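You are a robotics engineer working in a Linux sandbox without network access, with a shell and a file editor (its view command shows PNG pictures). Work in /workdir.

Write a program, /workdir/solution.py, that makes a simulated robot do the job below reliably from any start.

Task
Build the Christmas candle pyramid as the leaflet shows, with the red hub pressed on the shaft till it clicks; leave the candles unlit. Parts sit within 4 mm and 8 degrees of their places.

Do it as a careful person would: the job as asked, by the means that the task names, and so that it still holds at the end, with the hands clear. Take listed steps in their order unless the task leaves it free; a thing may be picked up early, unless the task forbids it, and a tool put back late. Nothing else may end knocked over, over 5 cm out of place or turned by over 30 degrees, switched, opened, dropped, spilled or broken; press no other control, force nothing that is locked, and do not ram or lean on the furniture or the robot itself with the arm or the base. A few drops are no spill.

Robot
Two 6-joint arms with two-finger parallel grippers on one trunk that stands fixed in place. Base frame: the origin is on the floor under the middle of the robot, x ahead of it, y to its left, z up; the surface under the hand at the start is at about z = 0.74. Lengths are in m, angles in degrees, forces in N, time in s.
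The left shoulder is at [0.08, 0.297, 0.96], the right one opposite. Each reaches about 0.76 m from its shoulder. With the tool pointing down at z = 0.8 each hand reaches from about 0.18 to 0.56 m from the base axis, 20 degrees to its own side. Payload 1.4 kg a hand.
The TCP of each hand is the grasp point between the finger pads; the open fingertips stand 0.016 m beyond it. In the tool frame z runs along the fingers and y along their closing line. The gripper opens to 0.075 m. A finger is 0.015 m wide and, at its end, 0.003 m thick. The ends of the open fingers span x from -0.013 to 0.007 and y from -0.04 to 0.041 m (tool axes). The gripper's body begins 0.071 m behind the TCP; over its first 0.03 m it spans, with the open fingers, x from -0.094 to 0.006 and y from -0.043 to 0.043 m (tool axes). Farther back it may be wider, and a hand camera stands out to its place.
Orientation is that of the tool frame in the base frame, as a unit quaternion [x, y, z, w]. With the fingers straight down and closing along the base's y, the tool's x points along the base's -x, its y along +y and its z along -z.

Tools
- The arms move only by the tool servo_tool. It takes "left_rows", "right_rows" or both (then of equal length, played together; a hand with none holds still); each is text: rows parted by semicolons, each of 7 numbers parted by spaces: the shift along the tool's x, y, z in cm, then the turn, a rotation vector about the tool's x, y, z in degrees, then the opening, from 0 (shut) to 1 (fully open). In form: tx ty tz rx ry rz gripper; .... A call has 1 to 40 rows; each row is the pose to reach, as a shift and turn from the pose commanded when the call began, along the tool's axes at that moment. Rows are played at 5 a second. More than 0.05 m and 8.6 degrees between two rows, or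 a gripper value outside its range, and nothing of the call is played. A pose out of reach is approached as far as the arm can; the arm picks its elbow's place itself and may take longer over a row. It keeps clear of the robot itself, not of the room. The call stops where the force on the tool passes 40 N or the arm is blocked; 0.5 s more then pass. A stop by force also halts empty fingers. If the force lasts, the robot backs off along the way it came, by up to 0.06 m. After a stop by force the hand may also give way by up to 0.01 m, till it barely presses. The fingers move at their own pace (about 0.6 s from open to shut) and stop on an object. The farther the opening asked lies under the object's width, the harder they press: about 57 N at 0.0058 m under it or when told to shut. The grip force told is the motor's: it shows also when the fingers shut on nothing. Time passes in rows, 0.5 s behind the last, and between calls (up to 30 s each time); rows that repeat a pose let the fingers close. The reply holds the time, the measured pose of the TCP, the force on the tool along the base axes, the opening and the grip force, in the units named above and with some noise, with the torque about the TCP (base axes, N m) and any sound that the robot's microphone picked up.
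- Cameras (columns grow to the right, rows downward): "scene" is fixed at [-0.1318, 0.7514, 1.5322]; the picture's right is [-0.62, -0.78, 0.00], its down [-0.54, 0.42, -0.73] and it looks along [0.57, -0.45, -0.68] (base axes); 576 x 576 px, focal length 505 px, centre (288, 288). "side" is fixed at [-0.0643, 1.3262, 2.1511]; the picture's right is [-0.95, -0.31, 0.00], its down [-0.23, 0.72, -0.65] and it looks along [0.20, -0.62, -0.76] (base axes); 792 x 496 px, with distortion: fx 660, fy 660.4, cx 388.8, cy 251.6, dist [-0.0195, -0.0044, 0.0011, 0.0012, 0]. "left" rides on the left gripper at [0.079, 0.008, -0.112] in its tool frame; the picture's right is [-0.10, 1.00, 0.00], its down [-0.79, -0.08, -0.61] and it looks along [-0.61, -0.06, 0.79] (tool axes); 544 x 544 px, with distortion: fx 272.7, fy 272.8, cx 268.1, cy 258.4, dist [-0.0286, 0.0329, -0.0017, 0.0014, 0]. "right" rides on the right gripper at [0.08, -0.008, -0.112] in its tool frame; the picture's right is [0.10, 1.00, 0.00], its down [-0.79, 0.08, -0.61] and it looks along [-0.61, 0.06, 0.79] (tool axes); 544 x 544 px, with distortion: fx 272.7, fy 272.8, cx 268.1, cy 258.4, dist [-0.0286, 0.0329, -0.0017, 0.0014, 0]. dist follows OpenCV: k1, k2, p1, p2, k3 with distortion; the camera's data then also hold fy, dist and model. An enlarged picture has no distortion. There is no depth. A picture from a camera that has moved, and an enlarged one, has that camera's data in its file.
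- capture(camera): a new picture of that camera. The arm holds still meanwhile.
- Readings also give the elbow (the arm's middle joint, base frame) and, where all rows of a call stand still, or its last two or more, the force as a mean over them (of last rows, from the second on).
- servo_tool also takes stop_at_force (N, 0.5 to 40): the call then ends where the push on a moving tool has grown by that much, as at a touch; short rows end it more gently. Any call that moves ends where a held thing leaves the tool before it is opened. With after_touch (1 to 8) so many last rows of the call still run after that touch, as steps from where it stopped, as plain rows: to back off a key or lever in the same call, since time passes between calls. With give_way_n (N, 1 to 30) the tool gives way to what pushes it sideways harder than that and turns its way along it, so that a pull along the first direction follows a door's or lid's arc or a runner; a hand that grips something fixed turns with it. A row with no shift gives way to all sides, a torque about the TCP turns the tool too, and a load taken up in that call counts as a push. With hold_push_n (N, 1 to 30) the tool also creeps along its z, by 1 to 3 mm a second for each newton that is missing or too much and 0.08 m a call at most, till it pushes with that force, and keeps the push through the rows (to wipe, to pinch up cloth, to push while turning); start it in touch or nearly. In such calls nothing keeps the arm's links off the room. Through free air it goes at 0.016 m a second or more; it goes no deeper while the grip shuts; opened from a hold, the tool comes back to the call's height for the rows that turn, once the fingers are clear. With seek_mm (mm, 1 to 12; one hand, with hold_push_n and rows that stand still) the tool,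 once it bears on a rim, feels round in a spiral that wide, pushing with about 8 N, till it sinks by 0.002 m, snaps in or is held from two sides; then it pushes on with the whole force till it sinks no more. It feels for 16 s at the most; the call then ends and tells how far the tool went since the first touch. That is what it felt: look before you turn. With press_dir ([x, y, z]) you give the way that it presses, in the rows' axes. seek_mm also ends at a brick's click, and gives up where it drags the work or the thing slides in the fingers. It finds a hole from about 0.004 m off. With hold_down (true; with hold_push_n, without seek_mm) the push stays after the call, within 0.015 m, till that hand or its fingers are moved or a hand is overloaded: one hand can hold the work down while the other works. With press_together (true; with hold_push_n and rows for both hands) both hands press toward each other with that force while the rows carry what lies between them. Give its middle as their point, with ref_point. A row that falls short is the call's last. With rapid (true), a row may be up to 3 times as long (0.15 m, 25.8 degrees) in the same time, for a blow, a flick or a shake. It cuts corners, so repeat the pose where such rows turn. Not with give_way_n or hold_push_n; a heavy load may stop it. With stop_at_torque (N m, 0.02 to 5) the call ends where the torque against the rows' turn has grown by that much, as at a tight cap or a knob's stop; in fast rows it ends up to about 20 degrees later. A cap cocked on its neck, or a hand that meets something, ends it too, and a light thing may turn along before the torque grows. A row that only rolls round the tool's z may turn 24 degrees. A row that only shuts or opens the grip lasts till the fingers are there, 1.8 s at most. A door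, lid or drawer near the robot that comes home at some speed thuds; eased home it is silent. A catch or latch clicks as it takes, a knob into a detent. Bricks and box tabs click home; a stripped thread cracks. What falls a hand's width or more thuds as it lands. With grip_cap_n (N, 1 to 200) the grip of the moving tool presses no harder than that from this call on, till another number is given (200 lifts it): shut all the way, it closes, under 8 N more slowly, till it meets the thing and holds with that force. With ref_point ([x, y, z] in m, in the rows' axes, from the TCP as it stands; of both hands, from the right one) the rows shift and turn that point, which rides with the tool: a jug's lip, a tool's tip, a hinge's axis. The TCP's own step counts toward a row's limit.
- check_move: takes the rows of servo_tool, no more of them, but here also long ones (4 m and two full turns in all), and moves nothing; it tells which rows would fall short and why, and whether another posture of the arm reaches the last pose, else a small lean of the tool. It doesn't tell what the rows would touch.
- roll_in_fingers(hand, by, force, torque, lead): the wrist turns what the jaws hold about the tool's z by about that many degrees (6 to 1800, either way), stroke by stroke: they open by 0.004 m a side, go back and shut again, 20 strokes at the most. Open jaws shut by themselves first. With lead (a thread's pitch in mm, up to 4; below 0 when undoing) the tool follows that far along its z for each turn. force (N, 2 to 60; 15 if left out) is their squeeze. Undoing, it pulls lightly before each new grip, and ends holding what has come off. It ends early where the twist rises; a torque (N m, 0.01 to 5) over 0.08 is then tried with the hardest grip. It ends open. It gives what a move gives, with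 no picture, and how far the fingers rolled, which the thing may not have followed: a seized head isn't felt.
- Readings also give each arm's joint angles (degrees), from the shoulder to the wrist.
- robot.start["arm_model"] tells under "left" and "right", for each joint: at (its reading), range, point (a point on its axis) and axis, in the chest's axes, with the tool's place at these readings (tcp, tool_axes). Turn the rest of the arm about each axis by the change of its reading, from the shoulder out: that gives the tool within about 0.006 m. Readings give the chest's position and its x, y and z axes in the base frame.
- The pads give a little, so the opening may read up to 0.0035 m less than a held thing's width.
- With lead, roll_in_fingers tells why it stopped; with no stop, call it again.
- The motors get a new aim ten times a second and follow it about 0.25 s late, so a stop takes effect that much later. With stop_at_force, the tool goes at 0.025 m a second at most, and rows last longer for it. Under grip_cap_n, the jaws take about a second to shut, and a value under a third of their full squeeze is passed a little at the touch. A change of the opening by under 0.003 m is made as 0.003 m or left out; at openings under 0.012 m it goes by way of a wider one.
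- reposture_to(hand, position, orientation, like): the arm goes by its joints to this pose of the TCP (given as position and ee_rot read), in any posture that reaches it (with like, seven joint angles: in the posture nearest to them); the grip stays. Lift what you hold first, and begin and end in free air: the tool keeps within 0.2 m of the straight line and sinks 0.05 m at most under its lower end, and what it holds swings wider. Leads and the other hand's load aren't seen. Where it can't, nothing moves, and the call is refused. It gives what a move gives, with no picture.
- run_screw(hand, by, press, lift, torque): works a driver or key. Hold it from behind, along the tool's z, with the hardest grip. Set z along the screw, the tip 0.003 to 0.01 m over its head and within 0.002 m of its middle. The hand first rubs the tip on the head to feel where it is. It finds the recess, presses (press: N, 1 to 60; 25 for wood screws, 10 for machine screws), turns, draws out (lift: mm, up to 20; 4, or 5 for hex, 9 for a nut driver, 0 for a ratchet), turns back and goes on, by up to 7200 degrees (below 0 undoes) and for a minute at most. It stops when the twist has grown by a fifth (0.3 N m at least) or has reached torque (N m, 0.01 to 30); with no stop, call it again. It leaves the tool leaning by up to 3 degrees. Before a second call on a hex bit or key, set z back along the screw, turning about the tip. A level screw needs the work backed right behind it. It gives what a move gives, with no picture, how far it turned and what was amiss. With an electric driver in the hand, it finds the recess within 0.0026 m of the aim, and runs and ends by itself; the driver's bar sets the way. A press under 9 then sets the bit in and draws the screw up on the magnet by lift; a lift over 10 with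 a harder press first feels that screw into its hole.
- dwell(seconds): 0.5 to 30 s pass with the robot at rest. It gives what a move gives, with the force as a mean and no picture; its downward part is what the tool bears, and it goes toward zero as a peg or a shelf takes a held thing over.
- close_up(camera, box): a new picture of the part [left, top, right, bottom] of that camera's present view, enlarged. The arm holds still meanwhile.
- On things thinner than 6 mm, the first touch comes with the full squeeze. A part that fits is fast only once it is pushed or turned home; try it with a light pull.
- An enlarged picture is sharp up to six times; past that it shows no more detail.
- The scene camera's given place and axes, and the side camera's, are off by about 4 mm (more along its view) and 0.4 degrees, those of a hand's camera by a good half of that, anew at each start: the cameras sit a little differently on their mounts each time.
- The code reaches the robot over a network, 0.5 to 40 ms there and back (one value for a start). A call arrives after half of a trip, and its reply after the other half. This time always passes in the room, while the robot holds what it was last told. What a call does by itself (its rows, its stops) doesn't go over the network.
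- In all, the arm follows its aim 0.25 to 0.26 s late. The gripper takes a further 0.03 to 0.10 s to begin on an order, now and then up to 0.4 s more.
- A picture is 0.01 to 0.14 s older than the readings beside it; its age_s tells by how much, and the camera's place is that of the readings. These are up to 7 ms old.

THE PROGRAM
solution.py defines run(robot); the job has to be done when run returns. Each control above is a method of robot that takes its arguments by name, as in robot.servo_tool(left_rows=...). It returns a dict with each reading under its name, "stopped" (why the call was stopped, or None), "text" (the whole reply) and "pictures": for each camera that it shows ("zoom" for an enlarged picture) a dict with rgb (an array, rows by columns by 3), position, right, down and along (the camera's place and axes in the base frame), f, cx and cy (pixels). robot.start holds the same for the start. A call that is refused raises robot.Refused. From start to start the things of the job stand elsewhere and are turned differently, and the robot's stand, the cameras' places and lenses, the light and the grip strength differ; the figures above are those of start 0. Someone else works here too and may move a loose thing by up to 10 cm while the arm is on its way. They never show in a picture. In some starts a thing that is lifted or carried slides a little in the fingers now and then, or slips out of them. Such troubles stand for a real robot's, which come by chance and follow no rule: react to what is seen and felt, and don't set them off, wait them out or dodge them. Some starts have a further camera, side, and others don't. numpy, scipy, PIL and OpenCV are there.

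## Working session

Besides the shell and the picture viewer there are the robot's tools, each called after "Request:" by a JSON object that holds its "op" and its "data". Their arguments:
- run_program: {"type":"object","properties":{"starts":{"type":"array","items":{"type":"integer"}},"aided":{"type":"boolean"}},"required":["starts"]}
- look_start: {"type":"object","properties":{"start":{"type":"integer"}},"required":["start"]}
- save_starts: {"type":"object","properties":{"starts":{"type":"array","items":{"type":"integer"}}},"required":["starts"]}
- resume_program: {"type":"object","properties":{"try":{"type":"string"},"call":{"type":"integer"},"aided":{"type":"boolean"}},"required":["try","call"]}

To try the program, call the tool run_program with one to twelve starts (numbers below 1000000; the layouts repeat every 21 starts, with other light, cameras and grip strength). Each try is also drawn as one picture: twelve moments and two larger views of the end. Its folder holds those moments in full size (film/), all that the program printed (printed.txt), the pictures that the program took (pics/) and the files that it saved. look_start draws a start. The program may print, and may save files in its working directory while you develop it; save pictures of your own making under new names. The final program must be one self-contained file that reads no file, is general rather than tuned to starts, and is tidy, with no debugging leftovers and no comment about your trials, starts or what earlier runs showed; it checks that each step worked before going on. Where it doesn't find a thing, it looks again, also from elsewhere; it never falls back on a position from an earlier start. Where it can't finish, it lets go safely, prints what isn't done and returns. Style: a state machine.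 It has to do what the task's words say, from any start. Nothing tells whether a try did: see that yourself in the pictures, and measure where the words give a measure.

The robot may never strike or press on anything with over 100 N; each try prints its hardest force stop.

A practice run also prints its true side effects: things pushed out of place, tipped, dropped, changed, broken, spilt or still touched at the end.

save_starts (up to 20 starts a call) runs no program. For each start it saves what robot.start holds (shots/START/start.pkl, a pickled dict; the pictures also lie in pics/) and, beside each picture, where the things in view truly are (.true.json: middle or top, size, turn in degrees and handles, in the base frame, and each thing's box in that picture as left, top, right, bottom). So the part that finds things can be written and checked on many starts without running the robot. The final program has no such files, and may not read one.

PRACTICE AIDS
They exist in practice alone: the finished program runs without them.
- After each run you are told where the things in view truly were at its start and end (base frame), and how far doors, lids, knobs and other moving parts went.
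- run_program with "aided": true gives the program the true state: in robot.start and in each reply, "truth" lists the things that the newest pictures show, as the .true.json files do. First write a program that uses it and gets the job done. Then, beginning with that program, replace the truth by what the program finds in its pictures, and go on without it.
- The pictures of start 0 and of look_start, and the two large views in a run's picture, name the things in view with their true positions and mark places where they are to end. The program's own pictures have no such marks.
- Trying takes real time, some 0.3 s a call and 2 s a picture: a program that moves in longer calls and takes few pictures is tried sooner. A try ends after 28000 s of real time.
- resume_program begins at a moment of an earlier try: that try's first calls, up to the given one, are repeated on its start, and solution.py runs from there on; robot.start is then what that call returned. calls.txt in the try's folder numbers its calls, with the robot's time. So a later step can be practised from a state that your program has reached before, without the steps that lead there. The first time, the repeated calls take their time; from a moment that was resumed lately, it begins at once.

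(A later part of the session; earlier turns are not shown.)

View /workdir/tmp/a.png

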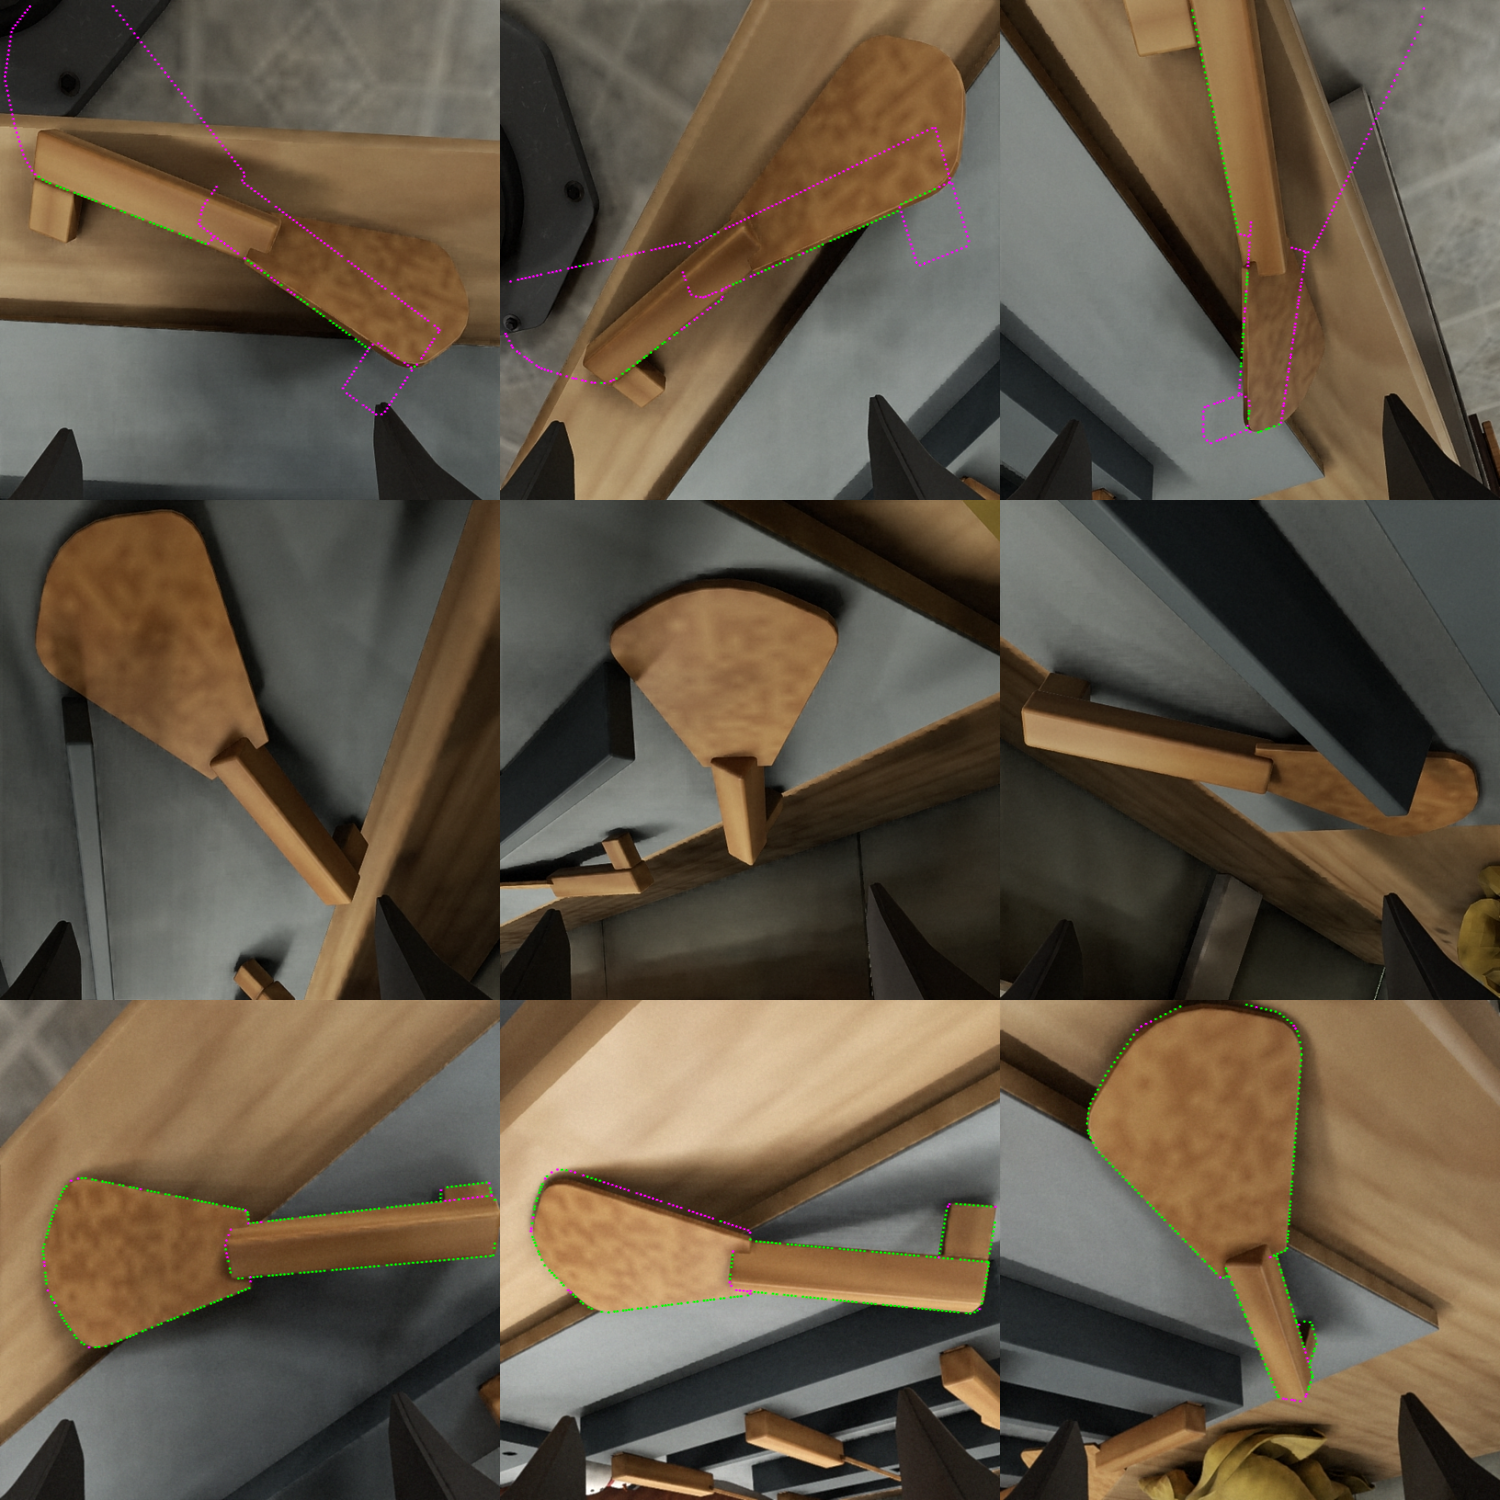

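```bash
cd /workdir; wc -l src/* dev/*.py; cat src/a_geo.py src/b_shape.py src/c_parts.py
```

```text
   187 src/a_geo.py
   211 src/b_shape.py
   138 src/c_parts.py
   304 src/d_see.py
   182 src/e_find.py
   221 src/f_arm.py
   122 src/g_plan.py
   187 src/h_world.py
   149 src/i_grips.py
   123 src/j_hands.py
    24 dev/base.py
    13 dev/c1.py
     3 dev/c2.py
    24 dev/c3.py
     9 dev/c4.py
    16 dev/c5.py
    22 dev/c6.py
    20 dev/c7.py
    63 dev/dims.py
    22 dev/dry.py
    27 dev/expA.py
    19 dev/expB.py
    24 dev/expC.py
    42 dev/expD.py
     3 dev/expE.py
    22 dev/expF.py
    39 dev/f1.py
    28 dev/f2.py
    33 dev/fake.py
    33 dev/hook.py
     9 dev/jq.py
    10 dev/lk.py
    19 dev/logs.py
     7 dev/mm.py
    13 dev/mont.py
    46 dev/ortho.py
     8 dev/proj.py
    18 dev/rec.py
    18 dev/replay.py
    36 dev/simple.py
    18 dev/survey.py
    52 dev/sv.py
    28 dev/t1.py
    15 dev/t10.py
    20 dev/t11.py
    15 dev/t12.py
    33 dev/t2.py
    39 dev/t3.py
    34 dev/t4.py
    11 dev/t5.py
    10 dev/t6.py
    23 dev/t7.py
    21 dev/t8.py
    27 dev/t9.py
    11 dev/truths.py
    14 dev/tw.py
    10 dev/world.py
     7 dev/zoom.py
  2882 total
import collections
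import functools
import itertools
import math
import time

import cv2
import numpy as np
import scipy.fft
from scipy.sparse.csgraph import dijkstra
from scipy.spatial.transform import Rotation

cv2.setNumThreads(1)

# ---------------------------------------------------------------------------------------------
# Geometry. Poses are 4x4 matrices, lengths are in metres, angles in radians.
# ---------------------------------------------------------------------------------------------

MM = 0.001
DEG = math.pi / 180
EX, EY, EZ = np.eye(3)


def vec(*values):
    return np.array(values, float)


def norm(v):
    return np.linalg.norm(v, axis=-1)


def unit(v):
    return v / np.maximum(norm(v), 1e-12)[..., None]


def wrap(angle, period=2 * math.pi):
    return (angle + period / 2) % period - period / 2


def rot(rotvec):
    return cv2.Rodrigues(np.asarray(rotvec, float))[0]


def rotvec(matrix):
    return Rotation.from_matrix(matrix).as_rotvec()


def rot_about(axis, angle):
    """Rotation matrices about the x, y or z axis (0, 1, 2), for any array of angles."""
    angle = np.asarray(angle, float)
    i, j = (axis + 1) % 3, (axis + 2) % 3
    out = np.zeros(angle.shape + (3, 3))
    out[..., axis, axis] = 1
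    out[..., i, i] = out[..., j, j] = np.cos(angle)
    out[..., j, i] = np.sin(angle)
    out[..., i, j] = -np.sin(angle)
    return out


def rx(angle):
    return rot_about(0, angle)


def ry(angle):
    return rot_about(1, angle)


def rz(angle):
    return rot_about(2, angle)


def rot_between(a, b):
    """The shortest rotation that takes the unit vector a to the unit vector b."""
    axis = np.cross(a, b)
    if norm(axis) < 1e-9 and a @ b < 0:
        axis = np.cross(a, EX if abs(a[0]) < 0.9 else EY) * 1e-9
    return rot(unit(axis) * math.atan2(norm(axis), a @ b))


def pose(position=(0, 0, 0), rotation=None):
    position = np.asarray(position, float)
    rotation = np.eye(3) if rotation is None else rotation
    out = np.zeros(np.broadcast_shapes(position.shape[:-1], rotation.shape[:-2]) + (4, 4))
    out[..., :3, :3] = rotation
    out[..., :3, 3] = position
    out[..., 3, 3] = 1
    return out


def inv(T):
    back = np.swapaxes(T[..., :3, :3], -1, -2)
    return pose(-(back @ T[..., :3, 3:])[..., 0], back)


def apply(T, points):
    """Points (n, 3) or one point, carried by one pose or by an array of poses."""
    points = np.asarray(points, float)
    if points.ndim == 1:
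        return T[..., :3, :3] @ points + T[..., :3, 3]
    return points @ np.swapaxes(T[..., :3, :3], -1, -2) + T[..., None, :3, 3]


def shifted(T, shift):
    out = np.array(T)
    out[..., :3, 3] += shift
    return out


def turned(T, rotation, centre):
    return pose(centre - rotation @ centre, rotation) @ T


def nudged(T, step):
    """The pose shifted by step[:3] and turned about its own origin by step[3:], in the outer axes."""
    return pose(T[:3, 3] + step[:3], rot(step[3:]) @ T[:3, :3])


def gap(A, B):
    """The step that takes pose A to pose B."""
    return np.concatenate([B[:3, 3] - A[:3, 3], rotvec(B[:3, :3] @ A[:3, :3].T)])


def yaw_of(T):
    return math.atan2(T[1, 0] - T[0, 1], T[0, 0] + T[1, 1])


def polar(radius, angle, z=0.0):
    return vec(radius * math.cos(angle), radius * math.sin(angle), z)


# ---------------------------------------------------------------------------------------------
# Arm kinematics. The six angles are swing, shoulder, elbow, wrist pitch, wrist yaw and roll,
# all zero with the upper arm upright, the forearm ahead and the fingers pointing down.
# ---------------------------------------------------------------------------------------------

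SHOULDER_AHEAD = 0.02
UPPER_ARM = 0.264
FOREARM = vec(0.245, 0, 0.06)
WRIST_DROP = 0.074
WRIST_TO_TCP = vec(0.044, 0, 0.1663)
FINGERS_DOWN = np.diag([-1.0, 1.0, -1.0])
JOINT_LOW = vec(-148, -88, -88, -178, -88, -118) * DEG
JOINT_HIGH = vec(148, 118, 85, -2, 88, 118) * DEG


def arm_frames(root, q):
    """The joints' places (..., 6, 3), their axes (..., 6, 3) and the tool's pose."""
    q = np.asarray(q, float)
    swing = rz(q[..., 0])
    upper = swing @ ry(q[..., 1])
    fore = upper @ ry(q[..., 2])
    pitch = fore @ ry(q[..., 3])
    yaw = pitch @ rx(q[..., 4])
    tool = yaw @ rz(q[..., 5]) @ FINGERS_DOWN
    shoulder = root + swing[..., 0] * SHOULDER_AHEAD
    elbow = shoulder + upper[..., 2] * UPPER_ARM
    knuckle = elbow + fore @ FOREARM
    wrist = knuckle - pitch[..., 2] * WRIST_DROP
    points = np.stack([root + 0 * wrist, shoulder, elbow, knuckle, wrist, wrist], -2)
    axes = np.stack([swing[..., 2]] + [swing[..., 1]] * 3 + [pitch[..., 0], yaw[..., 2]], -2)
    return points, axes, pose(wrist + tool @ WRIST_TO_TCP, tool)


def arm_angles(root, T):
    """Joint angles for tool poses, and the room left to the nearest limit (below 0: out of reach)."""
    wrist = T[..., :3, 3] - T[..., :3, :3] @ WRIST_TO_TCP - root
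    swing = np.arctan2(wrist[..., 1], wrist[..., 0])
    M = rz(-swing) @ T[..., :3, :3] @ FINGERS_DOWN
    pitch = np.arctan2(M[..., 0, 2], M[..., 2, 2])
    yaw = -np.arcsin(np.clip(M[..., 1, 2], -1, 1))
    roll = np.arctan2(M[..., 1, 0], M[..., 1, 1])
    ahead = norm(wrist[..., :2]) - SHOULDER_AHEAD + WRIST_DROP * np.sin(pitch)
    up = wrist[..., 2] + WRIST_DROP * np.cos(pitch)
    fore = norm(FOREARM)
    cosine = (ahead ** 2 + up ** 2 - UPPER_ARM ** 2 - fore ** 2) / (2 * UPPER_ARM * fore)
    bend = np.arccos(np.clip(cosine, -1, 1))
    shoulder = np.arctan2(ahead, up) - np.arctan2(fore * np.sin(bend), UPPER_ARM + fore * np.cos(bend))
    elbow = bend - math.atan2(FOREARM[0], FOREARM[2])
    q = np.stack([swing, shoulder, elbow, wrap(pitch - shoulder - elbow + math.pi / 2) - math.pi / 2,
                  yaw, roll], -1)
    room = np.minimum(q - JOINT_LOW, JOINT_HIGH - q).min(-1)
    return q, np.minimum(room, (0.97 - cosine) * 2)


def tool_axes(heading, lean, spin=0.0):
    """Fingers down with the camera behind, leaned toward the heading and spun about their own axis."""
    return rz(heading) @ ry(-np.asarray(lean)) @ rz(spin) @ FINGERS_DOWN


# ---------------------------------------------------------------------------------------------
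# Shapes: edges for matching against pictures, convex cells for hiding and clearance.
# ---------------------------------------------------------------------------------------------

TEAK, PINE, RED, GREEN, WHITE, BLACK, TRAY, HOLE, BRASS, ORANGE = range(10)
CELL_FACES = 14
GOLDEN = 0.6180339887
FAR = 20 * MM
SPOKES = np.array(list(itertools.product((-1, -0.3, 0.3, 1), repeat=3)))


def ring(radius, count, start=0.0, centre=(0, 0)):
    angles = start + np.arange(count) * 2 * math.pi / count
    return np.stack([np.cos(angles), np.sin(angles)], 1) * radius + centre


def rectangle(x0, x1, y0, y1, bevel=0.0):
    if not bevel:
        return vec((x0, y0), (x1, y0), (x1, y1), (x0, y1))
    return vec((x0 + bevel, y0), (x1 - bevel, y0), (x1, y0 + bevel), (x1, y1 - bevel),
               (x1 - bevel, y1), (x0 + bevel, y1), (x0, y1 - bevel), (x0, y0 + bevel))


def with_z(outline, z):
    return np.column_stack([outline, np.full(len(outline), float(z))])


def midpoints(length, spacing):
    count = max(1, round(length / spacing))
    return (np.arange(count) + 0.5) / count


def thinned(points, grain):
    return points[np.unique(np.round(points / grain) @ (1, 1e4, 1e8), return_index=True)[1]]


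class Shape:
    """Built in millimetres, kept in metres."""

    def __init__(self, spacing=1.0, grain=4.0):
        self.spacing, self.grain, self.grid = spacing, grain, None
        self.edges, self.limbs, self.skin, self.spots = [], [], [], []
        self.planes, self.spheres, self.stuffs = [], [], []

    def edge(self, points, tangents, normal_a, normal_b, stuff_a, stuff_b=None):
        """Points where face a, to the tangent's left, meets face b. Without stuff_b: an outline only."""
        columns = [points * MM, tangents, normal_a, normal_b, [stuff_a], [-1 if stuff_b is None else stuff_b]]
        self.edges.append(np.hstack([np.broadcast_to(c, (len(points), np.shape(c)[-1])) for c in columns]))

    def line(self, start, end, *faces):
        self.edge(start + midpoints(norm(end - start), self.spacing)[:, None] * (end - start),
                  unit(end - start), *faces)

    def patch(self, a, b, c, d):
        """Covers the face between the lines ab and cd with skin points."""
        u, v = (np.linspace(0, 1, 2 + int(max(norm(p), norm(q)) / self.grain * 1.5))
                for p, q in ((b - a, d - c), (c - a, d - b)))
        near, far = a + u[:, None] * (b - a), c + u[:, None] * (d - c)
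        self.skin.append((near + v[:, None, None] * (far - near)).reshape(-1, 3) * MM)

    def cell(self, lower, upper, stuff):
        """A convex solid between two outlines that run anticlockwise; returns its faces' normals."""
        points = np.vstack([lower, upper])
        onward = np.roll(lower + upper, -1, 0) - lower - upper
        top = unit(np.cross(onward[0], onward[1]))
        normals = np.vstack([unit(np.cross(onward, upper - lower)), -top, top])
        planes = np.column_stack([normals, (points @ normals.T).max(0) * MM])
        self.planes.append(planes[np.arange(CELL_FACES) % len(planes)])
        centre = (points.min(0) + points.max(0)) / 2
        self.spheres.append(np.append(centre, norm(points - centre).max()) * MM)
        self.stuffs.append(stuff)
        return normals

    def loft(self, lower, upper, stuff=None, sharp=True, foot=True, lid=True):
        """A convex solid with its edges; one that is not sharp shows only its outline."""
        normals = self.cell(lower, upper, stuff)
        crease = stuff if sharp else None
        count = len(lower)
        for i in range(count):
            j = (i + 1) % count
            self.patch(lower[i], lower[j], upper[i], upper[j])
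            if lid:
                self.patch(upper[i], upper[j], upper.mean(0), upper.mean(0))
            if stuff is None:
                continue
            if lid:
                self.line(upper[i], upper[j], normals[-1], normals[i], stuff, crease)
            if foot:
                self.line(lower[i], lower[j], normals[i], normals[-2], stuff, crease)
            self.line(lower[j], upper[j], normals[i], normals[j], stuff, crease)
        return self

    def prism(self, outline, z0, z1, stuff=None, frame=np.eye(4), **style):
        return self.loft(apply(frame, with_z(outline, z0)), apply(frame, with_z(outline, z1)), stuff, **style)

    def box(self, x0, x1, y0, y1, z0, z1, stuff=None, **style):
        return self.prism(rectangle(x0, x1, y0, y1), z0, z1, stuff, **style)

    def mark(self, outline, z, inside, outside):
        """A hole's rim or an inlay on a face that looks up."""
        points = with_z(outline, z)
        for start, end in zip(points, np.roll(points, -1, 0)):
            self.line(start, end, EZ, EZ, inside, outside)
        return self.spot(points.mean(0), inside)

    def disc(self, centre, radius, z, inside, outside):
        count = max(16, round(2 * math.pi * radius / self.spacing))
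        self.edge(with_z(ring(radius, count, 0, centre), z), with_z(ring(1, count, math.pi / 2), 0),
                  EZ, EZ, inside, outside)
        return self.spot(vec(*centre, z), inside) if inside == HOLE else self

    def spot(self, point, stuff):
        """A small patch of colour that tells which way the shape is turned."""
        self.spots.append((point * MM, stuff))
        return self

    def lathe(self, profile, stuff, creases=()):
        """A turned solid about z. The profile holds (radius, z) from the foot up; creases index it."""
        profile = np.array(profile, float)
        profile = np.vstack([(0, profile[0, 1]), profile, (0, profile[-1, 1])])
        steps = np.diff(profile, axis=0)
        normals = unit(np.column_stack([steps[:, 1], -steps[:, 0]]))
        for k, (start, step, normal) in enumerate(zip(profile, steps, normals)):
            if step[1] > 0:
                along = start + midpoints(norm(step), self.spacing)[:, None] * step
                self.limbs.append(np.column_stack([along * MM, np.tile([*normal, stuff], (len(along), 1))]))
                end = start + step
                self.cell(with_z(ring(start[0], 12), start[1]), with_z(ring(end[0], 12), end[1]), stuff)
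            for radius, z in start + np.linspace(0, 1, 1 + int(norm(step) / 4), endpoint=False)[:, None] * step:
                self.skin.append(with_z(ring(radius, 3 + int(radius * 1.5), z), z) * MM)
            bulge = k and steps[k - 1, 0] * step[1] - steps[k - 1, 1] * step[0] > 0
            if bulge or k - 1 in creases:
                count = max(12, round(2 * math.pi * start[0] / self.spacing))
                above, below = (with_z(ring(n[0], count), n[1]) for n in (normal, normals[k - 1]))
                self.edge(with_z(ring(start[0], count), start[1]), with_z(ring(1, count, math.pi / 2), 0),
                          above, below, stuff, stuff if k - 1 in creases else None)
        return self

    def done(self):
        self.edges = np.vstack(self.edges or [np.zeros((0, 14))])
        self.limbs = np.vstack(self.limbs or [np.zeros((0, 5))])
        self.planes, self.spheres = np.array(self.planes), np.array(self.spheres)
        skin = np.vstack(self.skin)
        self.corners = skin[np.unique((skin @ SPOKES.T).argmax(0))]
        self.skin = np.vstack([thinned(skin, self.grain * MM), self.corners])
        self.centre = (self.skin.min(0) + self.skin.max(0)) / 2
        self.radius = norm(self.skin - self.centre).max()
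        return self

    def outline(self, eye):
        """What shows from eye: points, tangents, the stuff to the left and right (-1: open), and a lottery."""
        point, tangent, a, b = (self.edges[:, k:k + 3] for k in (0, 3, 6, 9))
        stuff_a, stuff_b = self.edges[:, 12], self.edges[:, 13]
        sight = unit(eye - point)
        face_a, face_b = (a * sight).sum(1), (b * sight).sum(1)
        only_a, only_b = (face_a > 0) & (face_b <= 0), (face_b > 0) & (face_a <= 0)
        both = (face_a > 0) & (face_b > 0) & (stuff_b >= 0)
        keep = np.flatnonzero(only_a | only_b | both)
        flip = only_b[keep] | (both & (face_a < 0.06) & (face_b > face_a))[keep]
        own = np.where(flip & (stuff_b[keep] >= 0), stuff_b[keep], stuff_a[keep])
        other = np.where((both & (np.minimum(face_a, face_b) > 0.06))[keep], stuff_b[keep], -1)
        found = [(point[keep], tangent[keep] * np.where(flip, -1, 1)[:, None], own, other, keep)]
        radius, z, out, up, stuff = self.limbs.T
        cosine = (out * radius + up * (z - eye[2])) / (out * max(math.hypot(*eye[:2]), 1e-9))
        keep = np.flatnonzero(np.abs(cosine) < 1)
        for side in (1, -1):
            angle = math.atan2(eye[1], eye[0]) + side * np.arccos(cosine[keep])
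            way = np.column_stack([np.cos(angle), np.sin(angle)])
            found.append((np.column_stack([way * radius[keep, None], z[keep]]),
                          side * np.column_stack([-way * up[keep, None], out[keep]]),
                          stuff[keep], np.full(len(keep), -1), keep))
        point, tangent, own, other, index = (np.concatenate(column) for column in zip(*found))
        return point, tangent, own.astype(int), other.astype(int), index * GOLDEN % 1

    def hides(self, eye, points, margin):
        """Which points lie behind the solid, grown by margin, as seen from eye."""
        rays = points - eye
        length = norm(rays)
        rays = rays / length[:, None]
        centres = self.spheres[:, :3] - eye
        along = rays @ centres.T
        reach = self.spheres[:, 3] + max(margin, 0) * 1.7
        i, k = np.nonzero(((centres ** 2).sum(1) - along ** 2 < reach ** 2) & (along - reach < length[:, None]))
        planes = self.planes[k]
        rate = np.einsum('pfd,pd->pf', planes[..., :3], rays[i])
        cross = (planes[..., 3] + margin - planes[..., :3] @ eye) / np.where(np.abs(rate) < 1e-9, 1e-9, rate)
        enter = np.where(rate <= -1e-9, cross, 0).max(1, initial=0)
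        leave = np.where(rate > -1e-9, cross, np.inf).min(1, initial=np.inf)
        hidden = np.zeros(len(points), bool)
        hidden[i[(enter < leave) & (enter < length[i] - 4 * max(margin, 0))]] = True
        return hidden

    def distance(self, points):
        """How far points lie outside the solid (below 0: inside), up to FAR, read from a grid."""
        if self.grid is None:
            self.step = max(1.0 * MM, np.prod(np.ptp(self.skin, axis=0) + 2 * FAR) ** (1 / 3) / 100)
            self.corner = np.float32(self.skin.min(0) - FAR - self.step)
            axes = [np.arange(low, high + FAR + 2 * self.step, self.step, dtype=np.float32)
                    for low, high in zip(self.corner, self.skin.max(0))]
            self.grid = np.full([len(axis) for axis in axes], FAR, np.float32)
            for planes, sphere in zip(np.float32(self.planes), self.spheres):
                window = tuple(slice(*np.searchsorted(axis, (c - sphere[3] - FAR, c + sphere[3] + FAR)))
                               for axis, c in zip(axes, sphere))
                x, y, z = np.ix_(*(axis[part] for axis, part in zip(axes, window)))
                depth = functools.reduce(np.maximum, (a * x + b * y + (c * z - d) for a, b, c, d in planes))
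                self.grid[window] = np.minimum(self.grid[window], depth)
            self.grid[[0, -1]] = self.grid[:, [0, -1]] = self.grid[:, :, [0, -1]] = FAR
        index = ((points - self.corner) * np.float32(1 / self.step) + np.float32(0.5)).astype(np.int32)
        return self.grid.take(np.ravel_multi_index(np.moveaxis(index, -1, 0), self.grid.shape, mode='clip'))


# ---------------------------------------------------------------------------------------------
# The kit. The world frame is the tray's: origin on its top, x away from the robot, y to the left.
# ---------------------------------------------------------------------------------------------

TABLE_EDGE = -265 * MM
D = dict(tx0=-212, tx1=129.6, ty0=-380, ty1=380, tz=9,
         prx=-88, prw=14, pry0=-290, pry1=-124, prz=12,
         crx=-162, crw=14, cry0=-215, cry1=-39, crz=12,
         frx=-162, frw=16, fry0=-16, fry1=128, frz=10, fh=3.5,
         ax0=-153, ax1=-127.4, ay0=153, ay1=337, az=20, sx=-140.1, sl=6.1, sw=3.9, rx=-93.1, rw=2.8, rz=19.8, step=136,
         bh=18, ba=102.7, bp=73.5, bpr=4.6, bc=85, bcr=7.4, bcb=15, b0=4.2, b0b=8,
         ch=9, cw=10.7, cl=85.2, cr=5, cb=5.5, cc=17, cc2=13.7, cz=11.5, cH=24, c0=4.9,
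         dr=55.9, dz0=12.4, dz1=21.7, dh=35, dhr=3.4, sr=3.9, sz=163.8, tr=2.5,
         hr=28.7, hh=19, hs0=13.2, hs1=24.8, hsw=3.7, kr=7.2, kz=37,
         px0=-5.4, pl=56.6, pw=5, pz0=13, pz1=24.3, pt=5.4, ptw=3.4, pa=36, pbz=18.5, pk=1.2,
         ph=[(52.6, 10), (96.6, 23), (100, 22.8), (103, 20.5), (107, 14), (110, 5)])


def tray_shape():
    d = D
    s = Shape(2.5, 4.5).box(d['tx0'], d['tx1'], d['ty0'], d['ty1'], -d['tz'], 0, TRAY, foot=False)
    s.box(d['prx'] - d['prw'], d['prx'] + d['prw'], d['pry0'], d['pry1'], 0, d['prz'], TRAY)
    s.box(d['crx'] - d['crw'], d['crx'] + d['crw'], d['cry0'], d['cry1'], 0, d['crz'], TRAY)
    s.box(d['frx'] - d['frw'], d['frx'] + d['frw'], d['fry0'], d['fry1'], 0, d['frz'], TRAY)
    for y in (0, 56, 112):
        s.disc((d['frx'], y), d['fh'], d['frz'], HOLE, TRAY)
    for x in (0, d['step']):
        s.box(x + d['ax0'], x + d['ax1'], d['ay0'], d['ay1'], 0, d['az'], TRAY)
        s.box(x + d['rx'] - d['rw'], x + d['rx'] + d['rw'], d['ay0'], d['ay1'], 0, d['rz'], TRAY)
        for y in (170, 245, 320):
            s.mark(rectangle(x + d['sx'] - d['sl'], x + d['sx'] + d['sl'], y - d['sw'], y + d['sw']), d['az'], HOLE, TRAY)
    return s.done()


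def base_shape():
    d = D
    s = Shape(1.5, 5).prism(ring(d['ba'] / math.cos(math.pi / 8), 8, math.pi / 8), 0, d['bh'], TEAK)
    for centre in ring(d['bp'], 4, math.pi / 4):
        s.disc(centre, d['bpr'], d['bh'], HOLE, TEAK)
    for centre in ring(d['bc'], 4):
        s.disc(centre, d['bcr'], d['bh'], HOLE, BRASS).disc(centre, d['bcb'], d['bh'], BRASS, TEAK)
    return s.disc((0, 0), d['b0'], d['bh'], HOLE, BRASS).disc((0, 0), d['b0b'], d['bh'], BRASS, TEAK).done()


def cross_shape():
    d = D
    s = Shape()
    for k in range(2):
        s.prism(rectangle(-d['cl'], d['cl'], -d['cw'], d['cw'], d['cb']), 0, d['ch'], TEAK,
                pose(rotation=rz((k + 0.5) * math.pi / 2)))
    for centre in ring(d['bp'], 4, math.pi / 4):
        s.disc(centre, d['cr'], d['ch'], HOLE, TEAK)
    s.lathe([(d['cc'], 0), (d['cc'], d['ch']), (d['cc2'], d['cz']), (d['cc2'], d['cH'] - 1.5), (d['cc2'] - 1.5, d['cH'])], TEAK)
    return s.disc((0, 0), d['c0'], d['cH'], HOLE, TEAK).done()


def turntable_shape():
    d = D
    s = Shape().lathe([(d['dr'], d['dz0']), (d['dr'], d['dz1'])], WHITE, creases=(1,))
    s.lathe([(2.5, 0), (3.7, 2), (3.7, d['dz0'])], PINE)
    s.lathe([(4, d['dz1']), (4, 163), (3, 164), (2.5, 164), (2.5, 177.6), (1.3, 180)], PINE)
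    for centre in ring(d['dh'], 3, math.pi):
        s.disc(centre, d['dhr'], d['dz1'], HOLE, WHITE)
    return s.done()


def hub_shape():
    d = D
    s = Shape().lathe([(d['hr'], 0), (d['hr'], d['hh'])], RED, creases=(1,))
    s.lathe([(d['kr'], d['hh']), (d['kr'], d['kz'] - 3), (d['kr'] - 3, d['kz'])], RED)
    for k in range(6):
        s.mark(rectangle(d['hs0'], d['hs1'], -d['hsw'], d['hsw']) @ rz(k * math.pi / 3)[:2, :2].T, d['hh'], HOLE, RED)
    return s.done()


def pillar_shape():
    half = [(8, 10), (8, 24.3), (5.6, 28.5), (7.6, 33.3), (5.6, 38.5), (7.5, 48.5)]
    return Shape().lathe([(2.6, 0), (4, 1.8), (4, 10)] + half + [(r, 136 - z) for r, z in half[::-1]]
                         + [(4, 126), (4, 135), (2.5, 137)], PINE).done()


def candle_shape():
    return Shape().lathe([(5.8, 0), (7, 1.5), (7, 66), (1.3, 74)], RED).done()


def tree_shape():
    s = Shape().lathe([(1.8, 0), (3, 1.2), (3, 7), (9, 7), (9, 10), (4.5, 10), (4.5, 15)], PINE)
    return s.lathe([(15, 15), (15, 23.6), (10.5, 28), (12, 28), (12, 36.7), (7.7, 41), (9, 41), (9, 49.7), (5, 54),
                    (6, 54), (0.7, 67)], GREEN).done()


def snowman_shape():
    """It faces along x."""
    s = Shape().lathe([(1.8, 0), (3, 1.2), (3, 7)], PINE)
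    s.lathe([(8.6, 7), (11.9, 10.8), (13.7, 15), (14, 19.2), (13.2, 23.5), (11, 27.7), (8.6, 30.2)], WHITE)
    s.lathe([(9.2, 30.2), (9.2, 32.6)], RED).lathe([(8, 32.6), (9.5, 35.4), (10, 38.4), (9.4, 41.7), (7.6, 45)], WHITE)
    for radius, angle, z in ((14.6, 0, 19), (13.5, 0, 24.5), (10, 21, 42), (10, -21, 42)):
        s.spot(polar(radius, angle * DEG, z), HOLE)
    for radius in (11, 12, 13, 14):
        s.spot(vec(radius, 0, 38.5), ORANGE)
    return s.lathe([(11, 45), (11, 47.4), (7, 47.4), (7, 59)], BLACK).done()


def paddle_shape():
    """Origin at the middle of the tenon's end; x along the stem, z up."""
    d = D
    s = Shape()
    along = pose((0, 0, 0), vec((0, 0, 1), (1, 0, 0), (0, 1, 0)))
    s.prism(rectangle(-d['pw'], d['pw'], d['pz0'], d['pz1'], 0.7), d['px0'], d['pl'], PINE, along, sharp=False)
    s.box(-d['pt'], d['pt'], -d['ptw'], d['ptw'], 0, d['pz0'], PINE, sharp=False)
    half = np.array(d['ph'], float)
    s.prism(np.vstack([half * (1, -1), half[::-1]]), -d['pk'], d['pk'], PINE, pose((0, 0, d['pbz']), rx(d['pa'] * DEG)), sharp=False)
    return s.done()


def finger_shape(side):
    """The finger on the tool's +y or -y side, measured from its pad."""
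    s = Shape(1.5)
    cuts = [with_z(rectangle(back, 6, *sorted((side * inner, side * outer))), z) for z, back, inner, outer in
            ((14.5, -6.4, 0, 2.7), (-12, -30, 0.9, 7.1), (-50, -64, 2.7, 23.2), (-63.5, -97, 2.7, 24.5))]
    for upper, lower in zip(cuts, cuts[1:]):
        s.loft(lower, upper, BLACK, sharp=False, foot=False, lid=upper is cuts[0])
    s.box(-97, 7, *sorted((side * -8, side * 25)), -72, -63.5)
    return s.done()


def palm_shape():
    """The gripper's body and motor."""
    s = Shape(grain=7).box(-95, 7, -44, 44, -92, -64).box(-95, -70, -16, 16, -112, -92)
    return s.prism(ring(30, 12, 0, (-44, 0)), -196, -92).done()


def camera_shape():
    """The hand camera on its stalk, in the tool's axes but from the lens."""
    s = Shape().box(-98, 0, -6, 6, -18, -6)
    return s.box(-12, 12, -14, 14, -26, -3, frame=pose(rotation=ry(-38 * DEG))).done()
```

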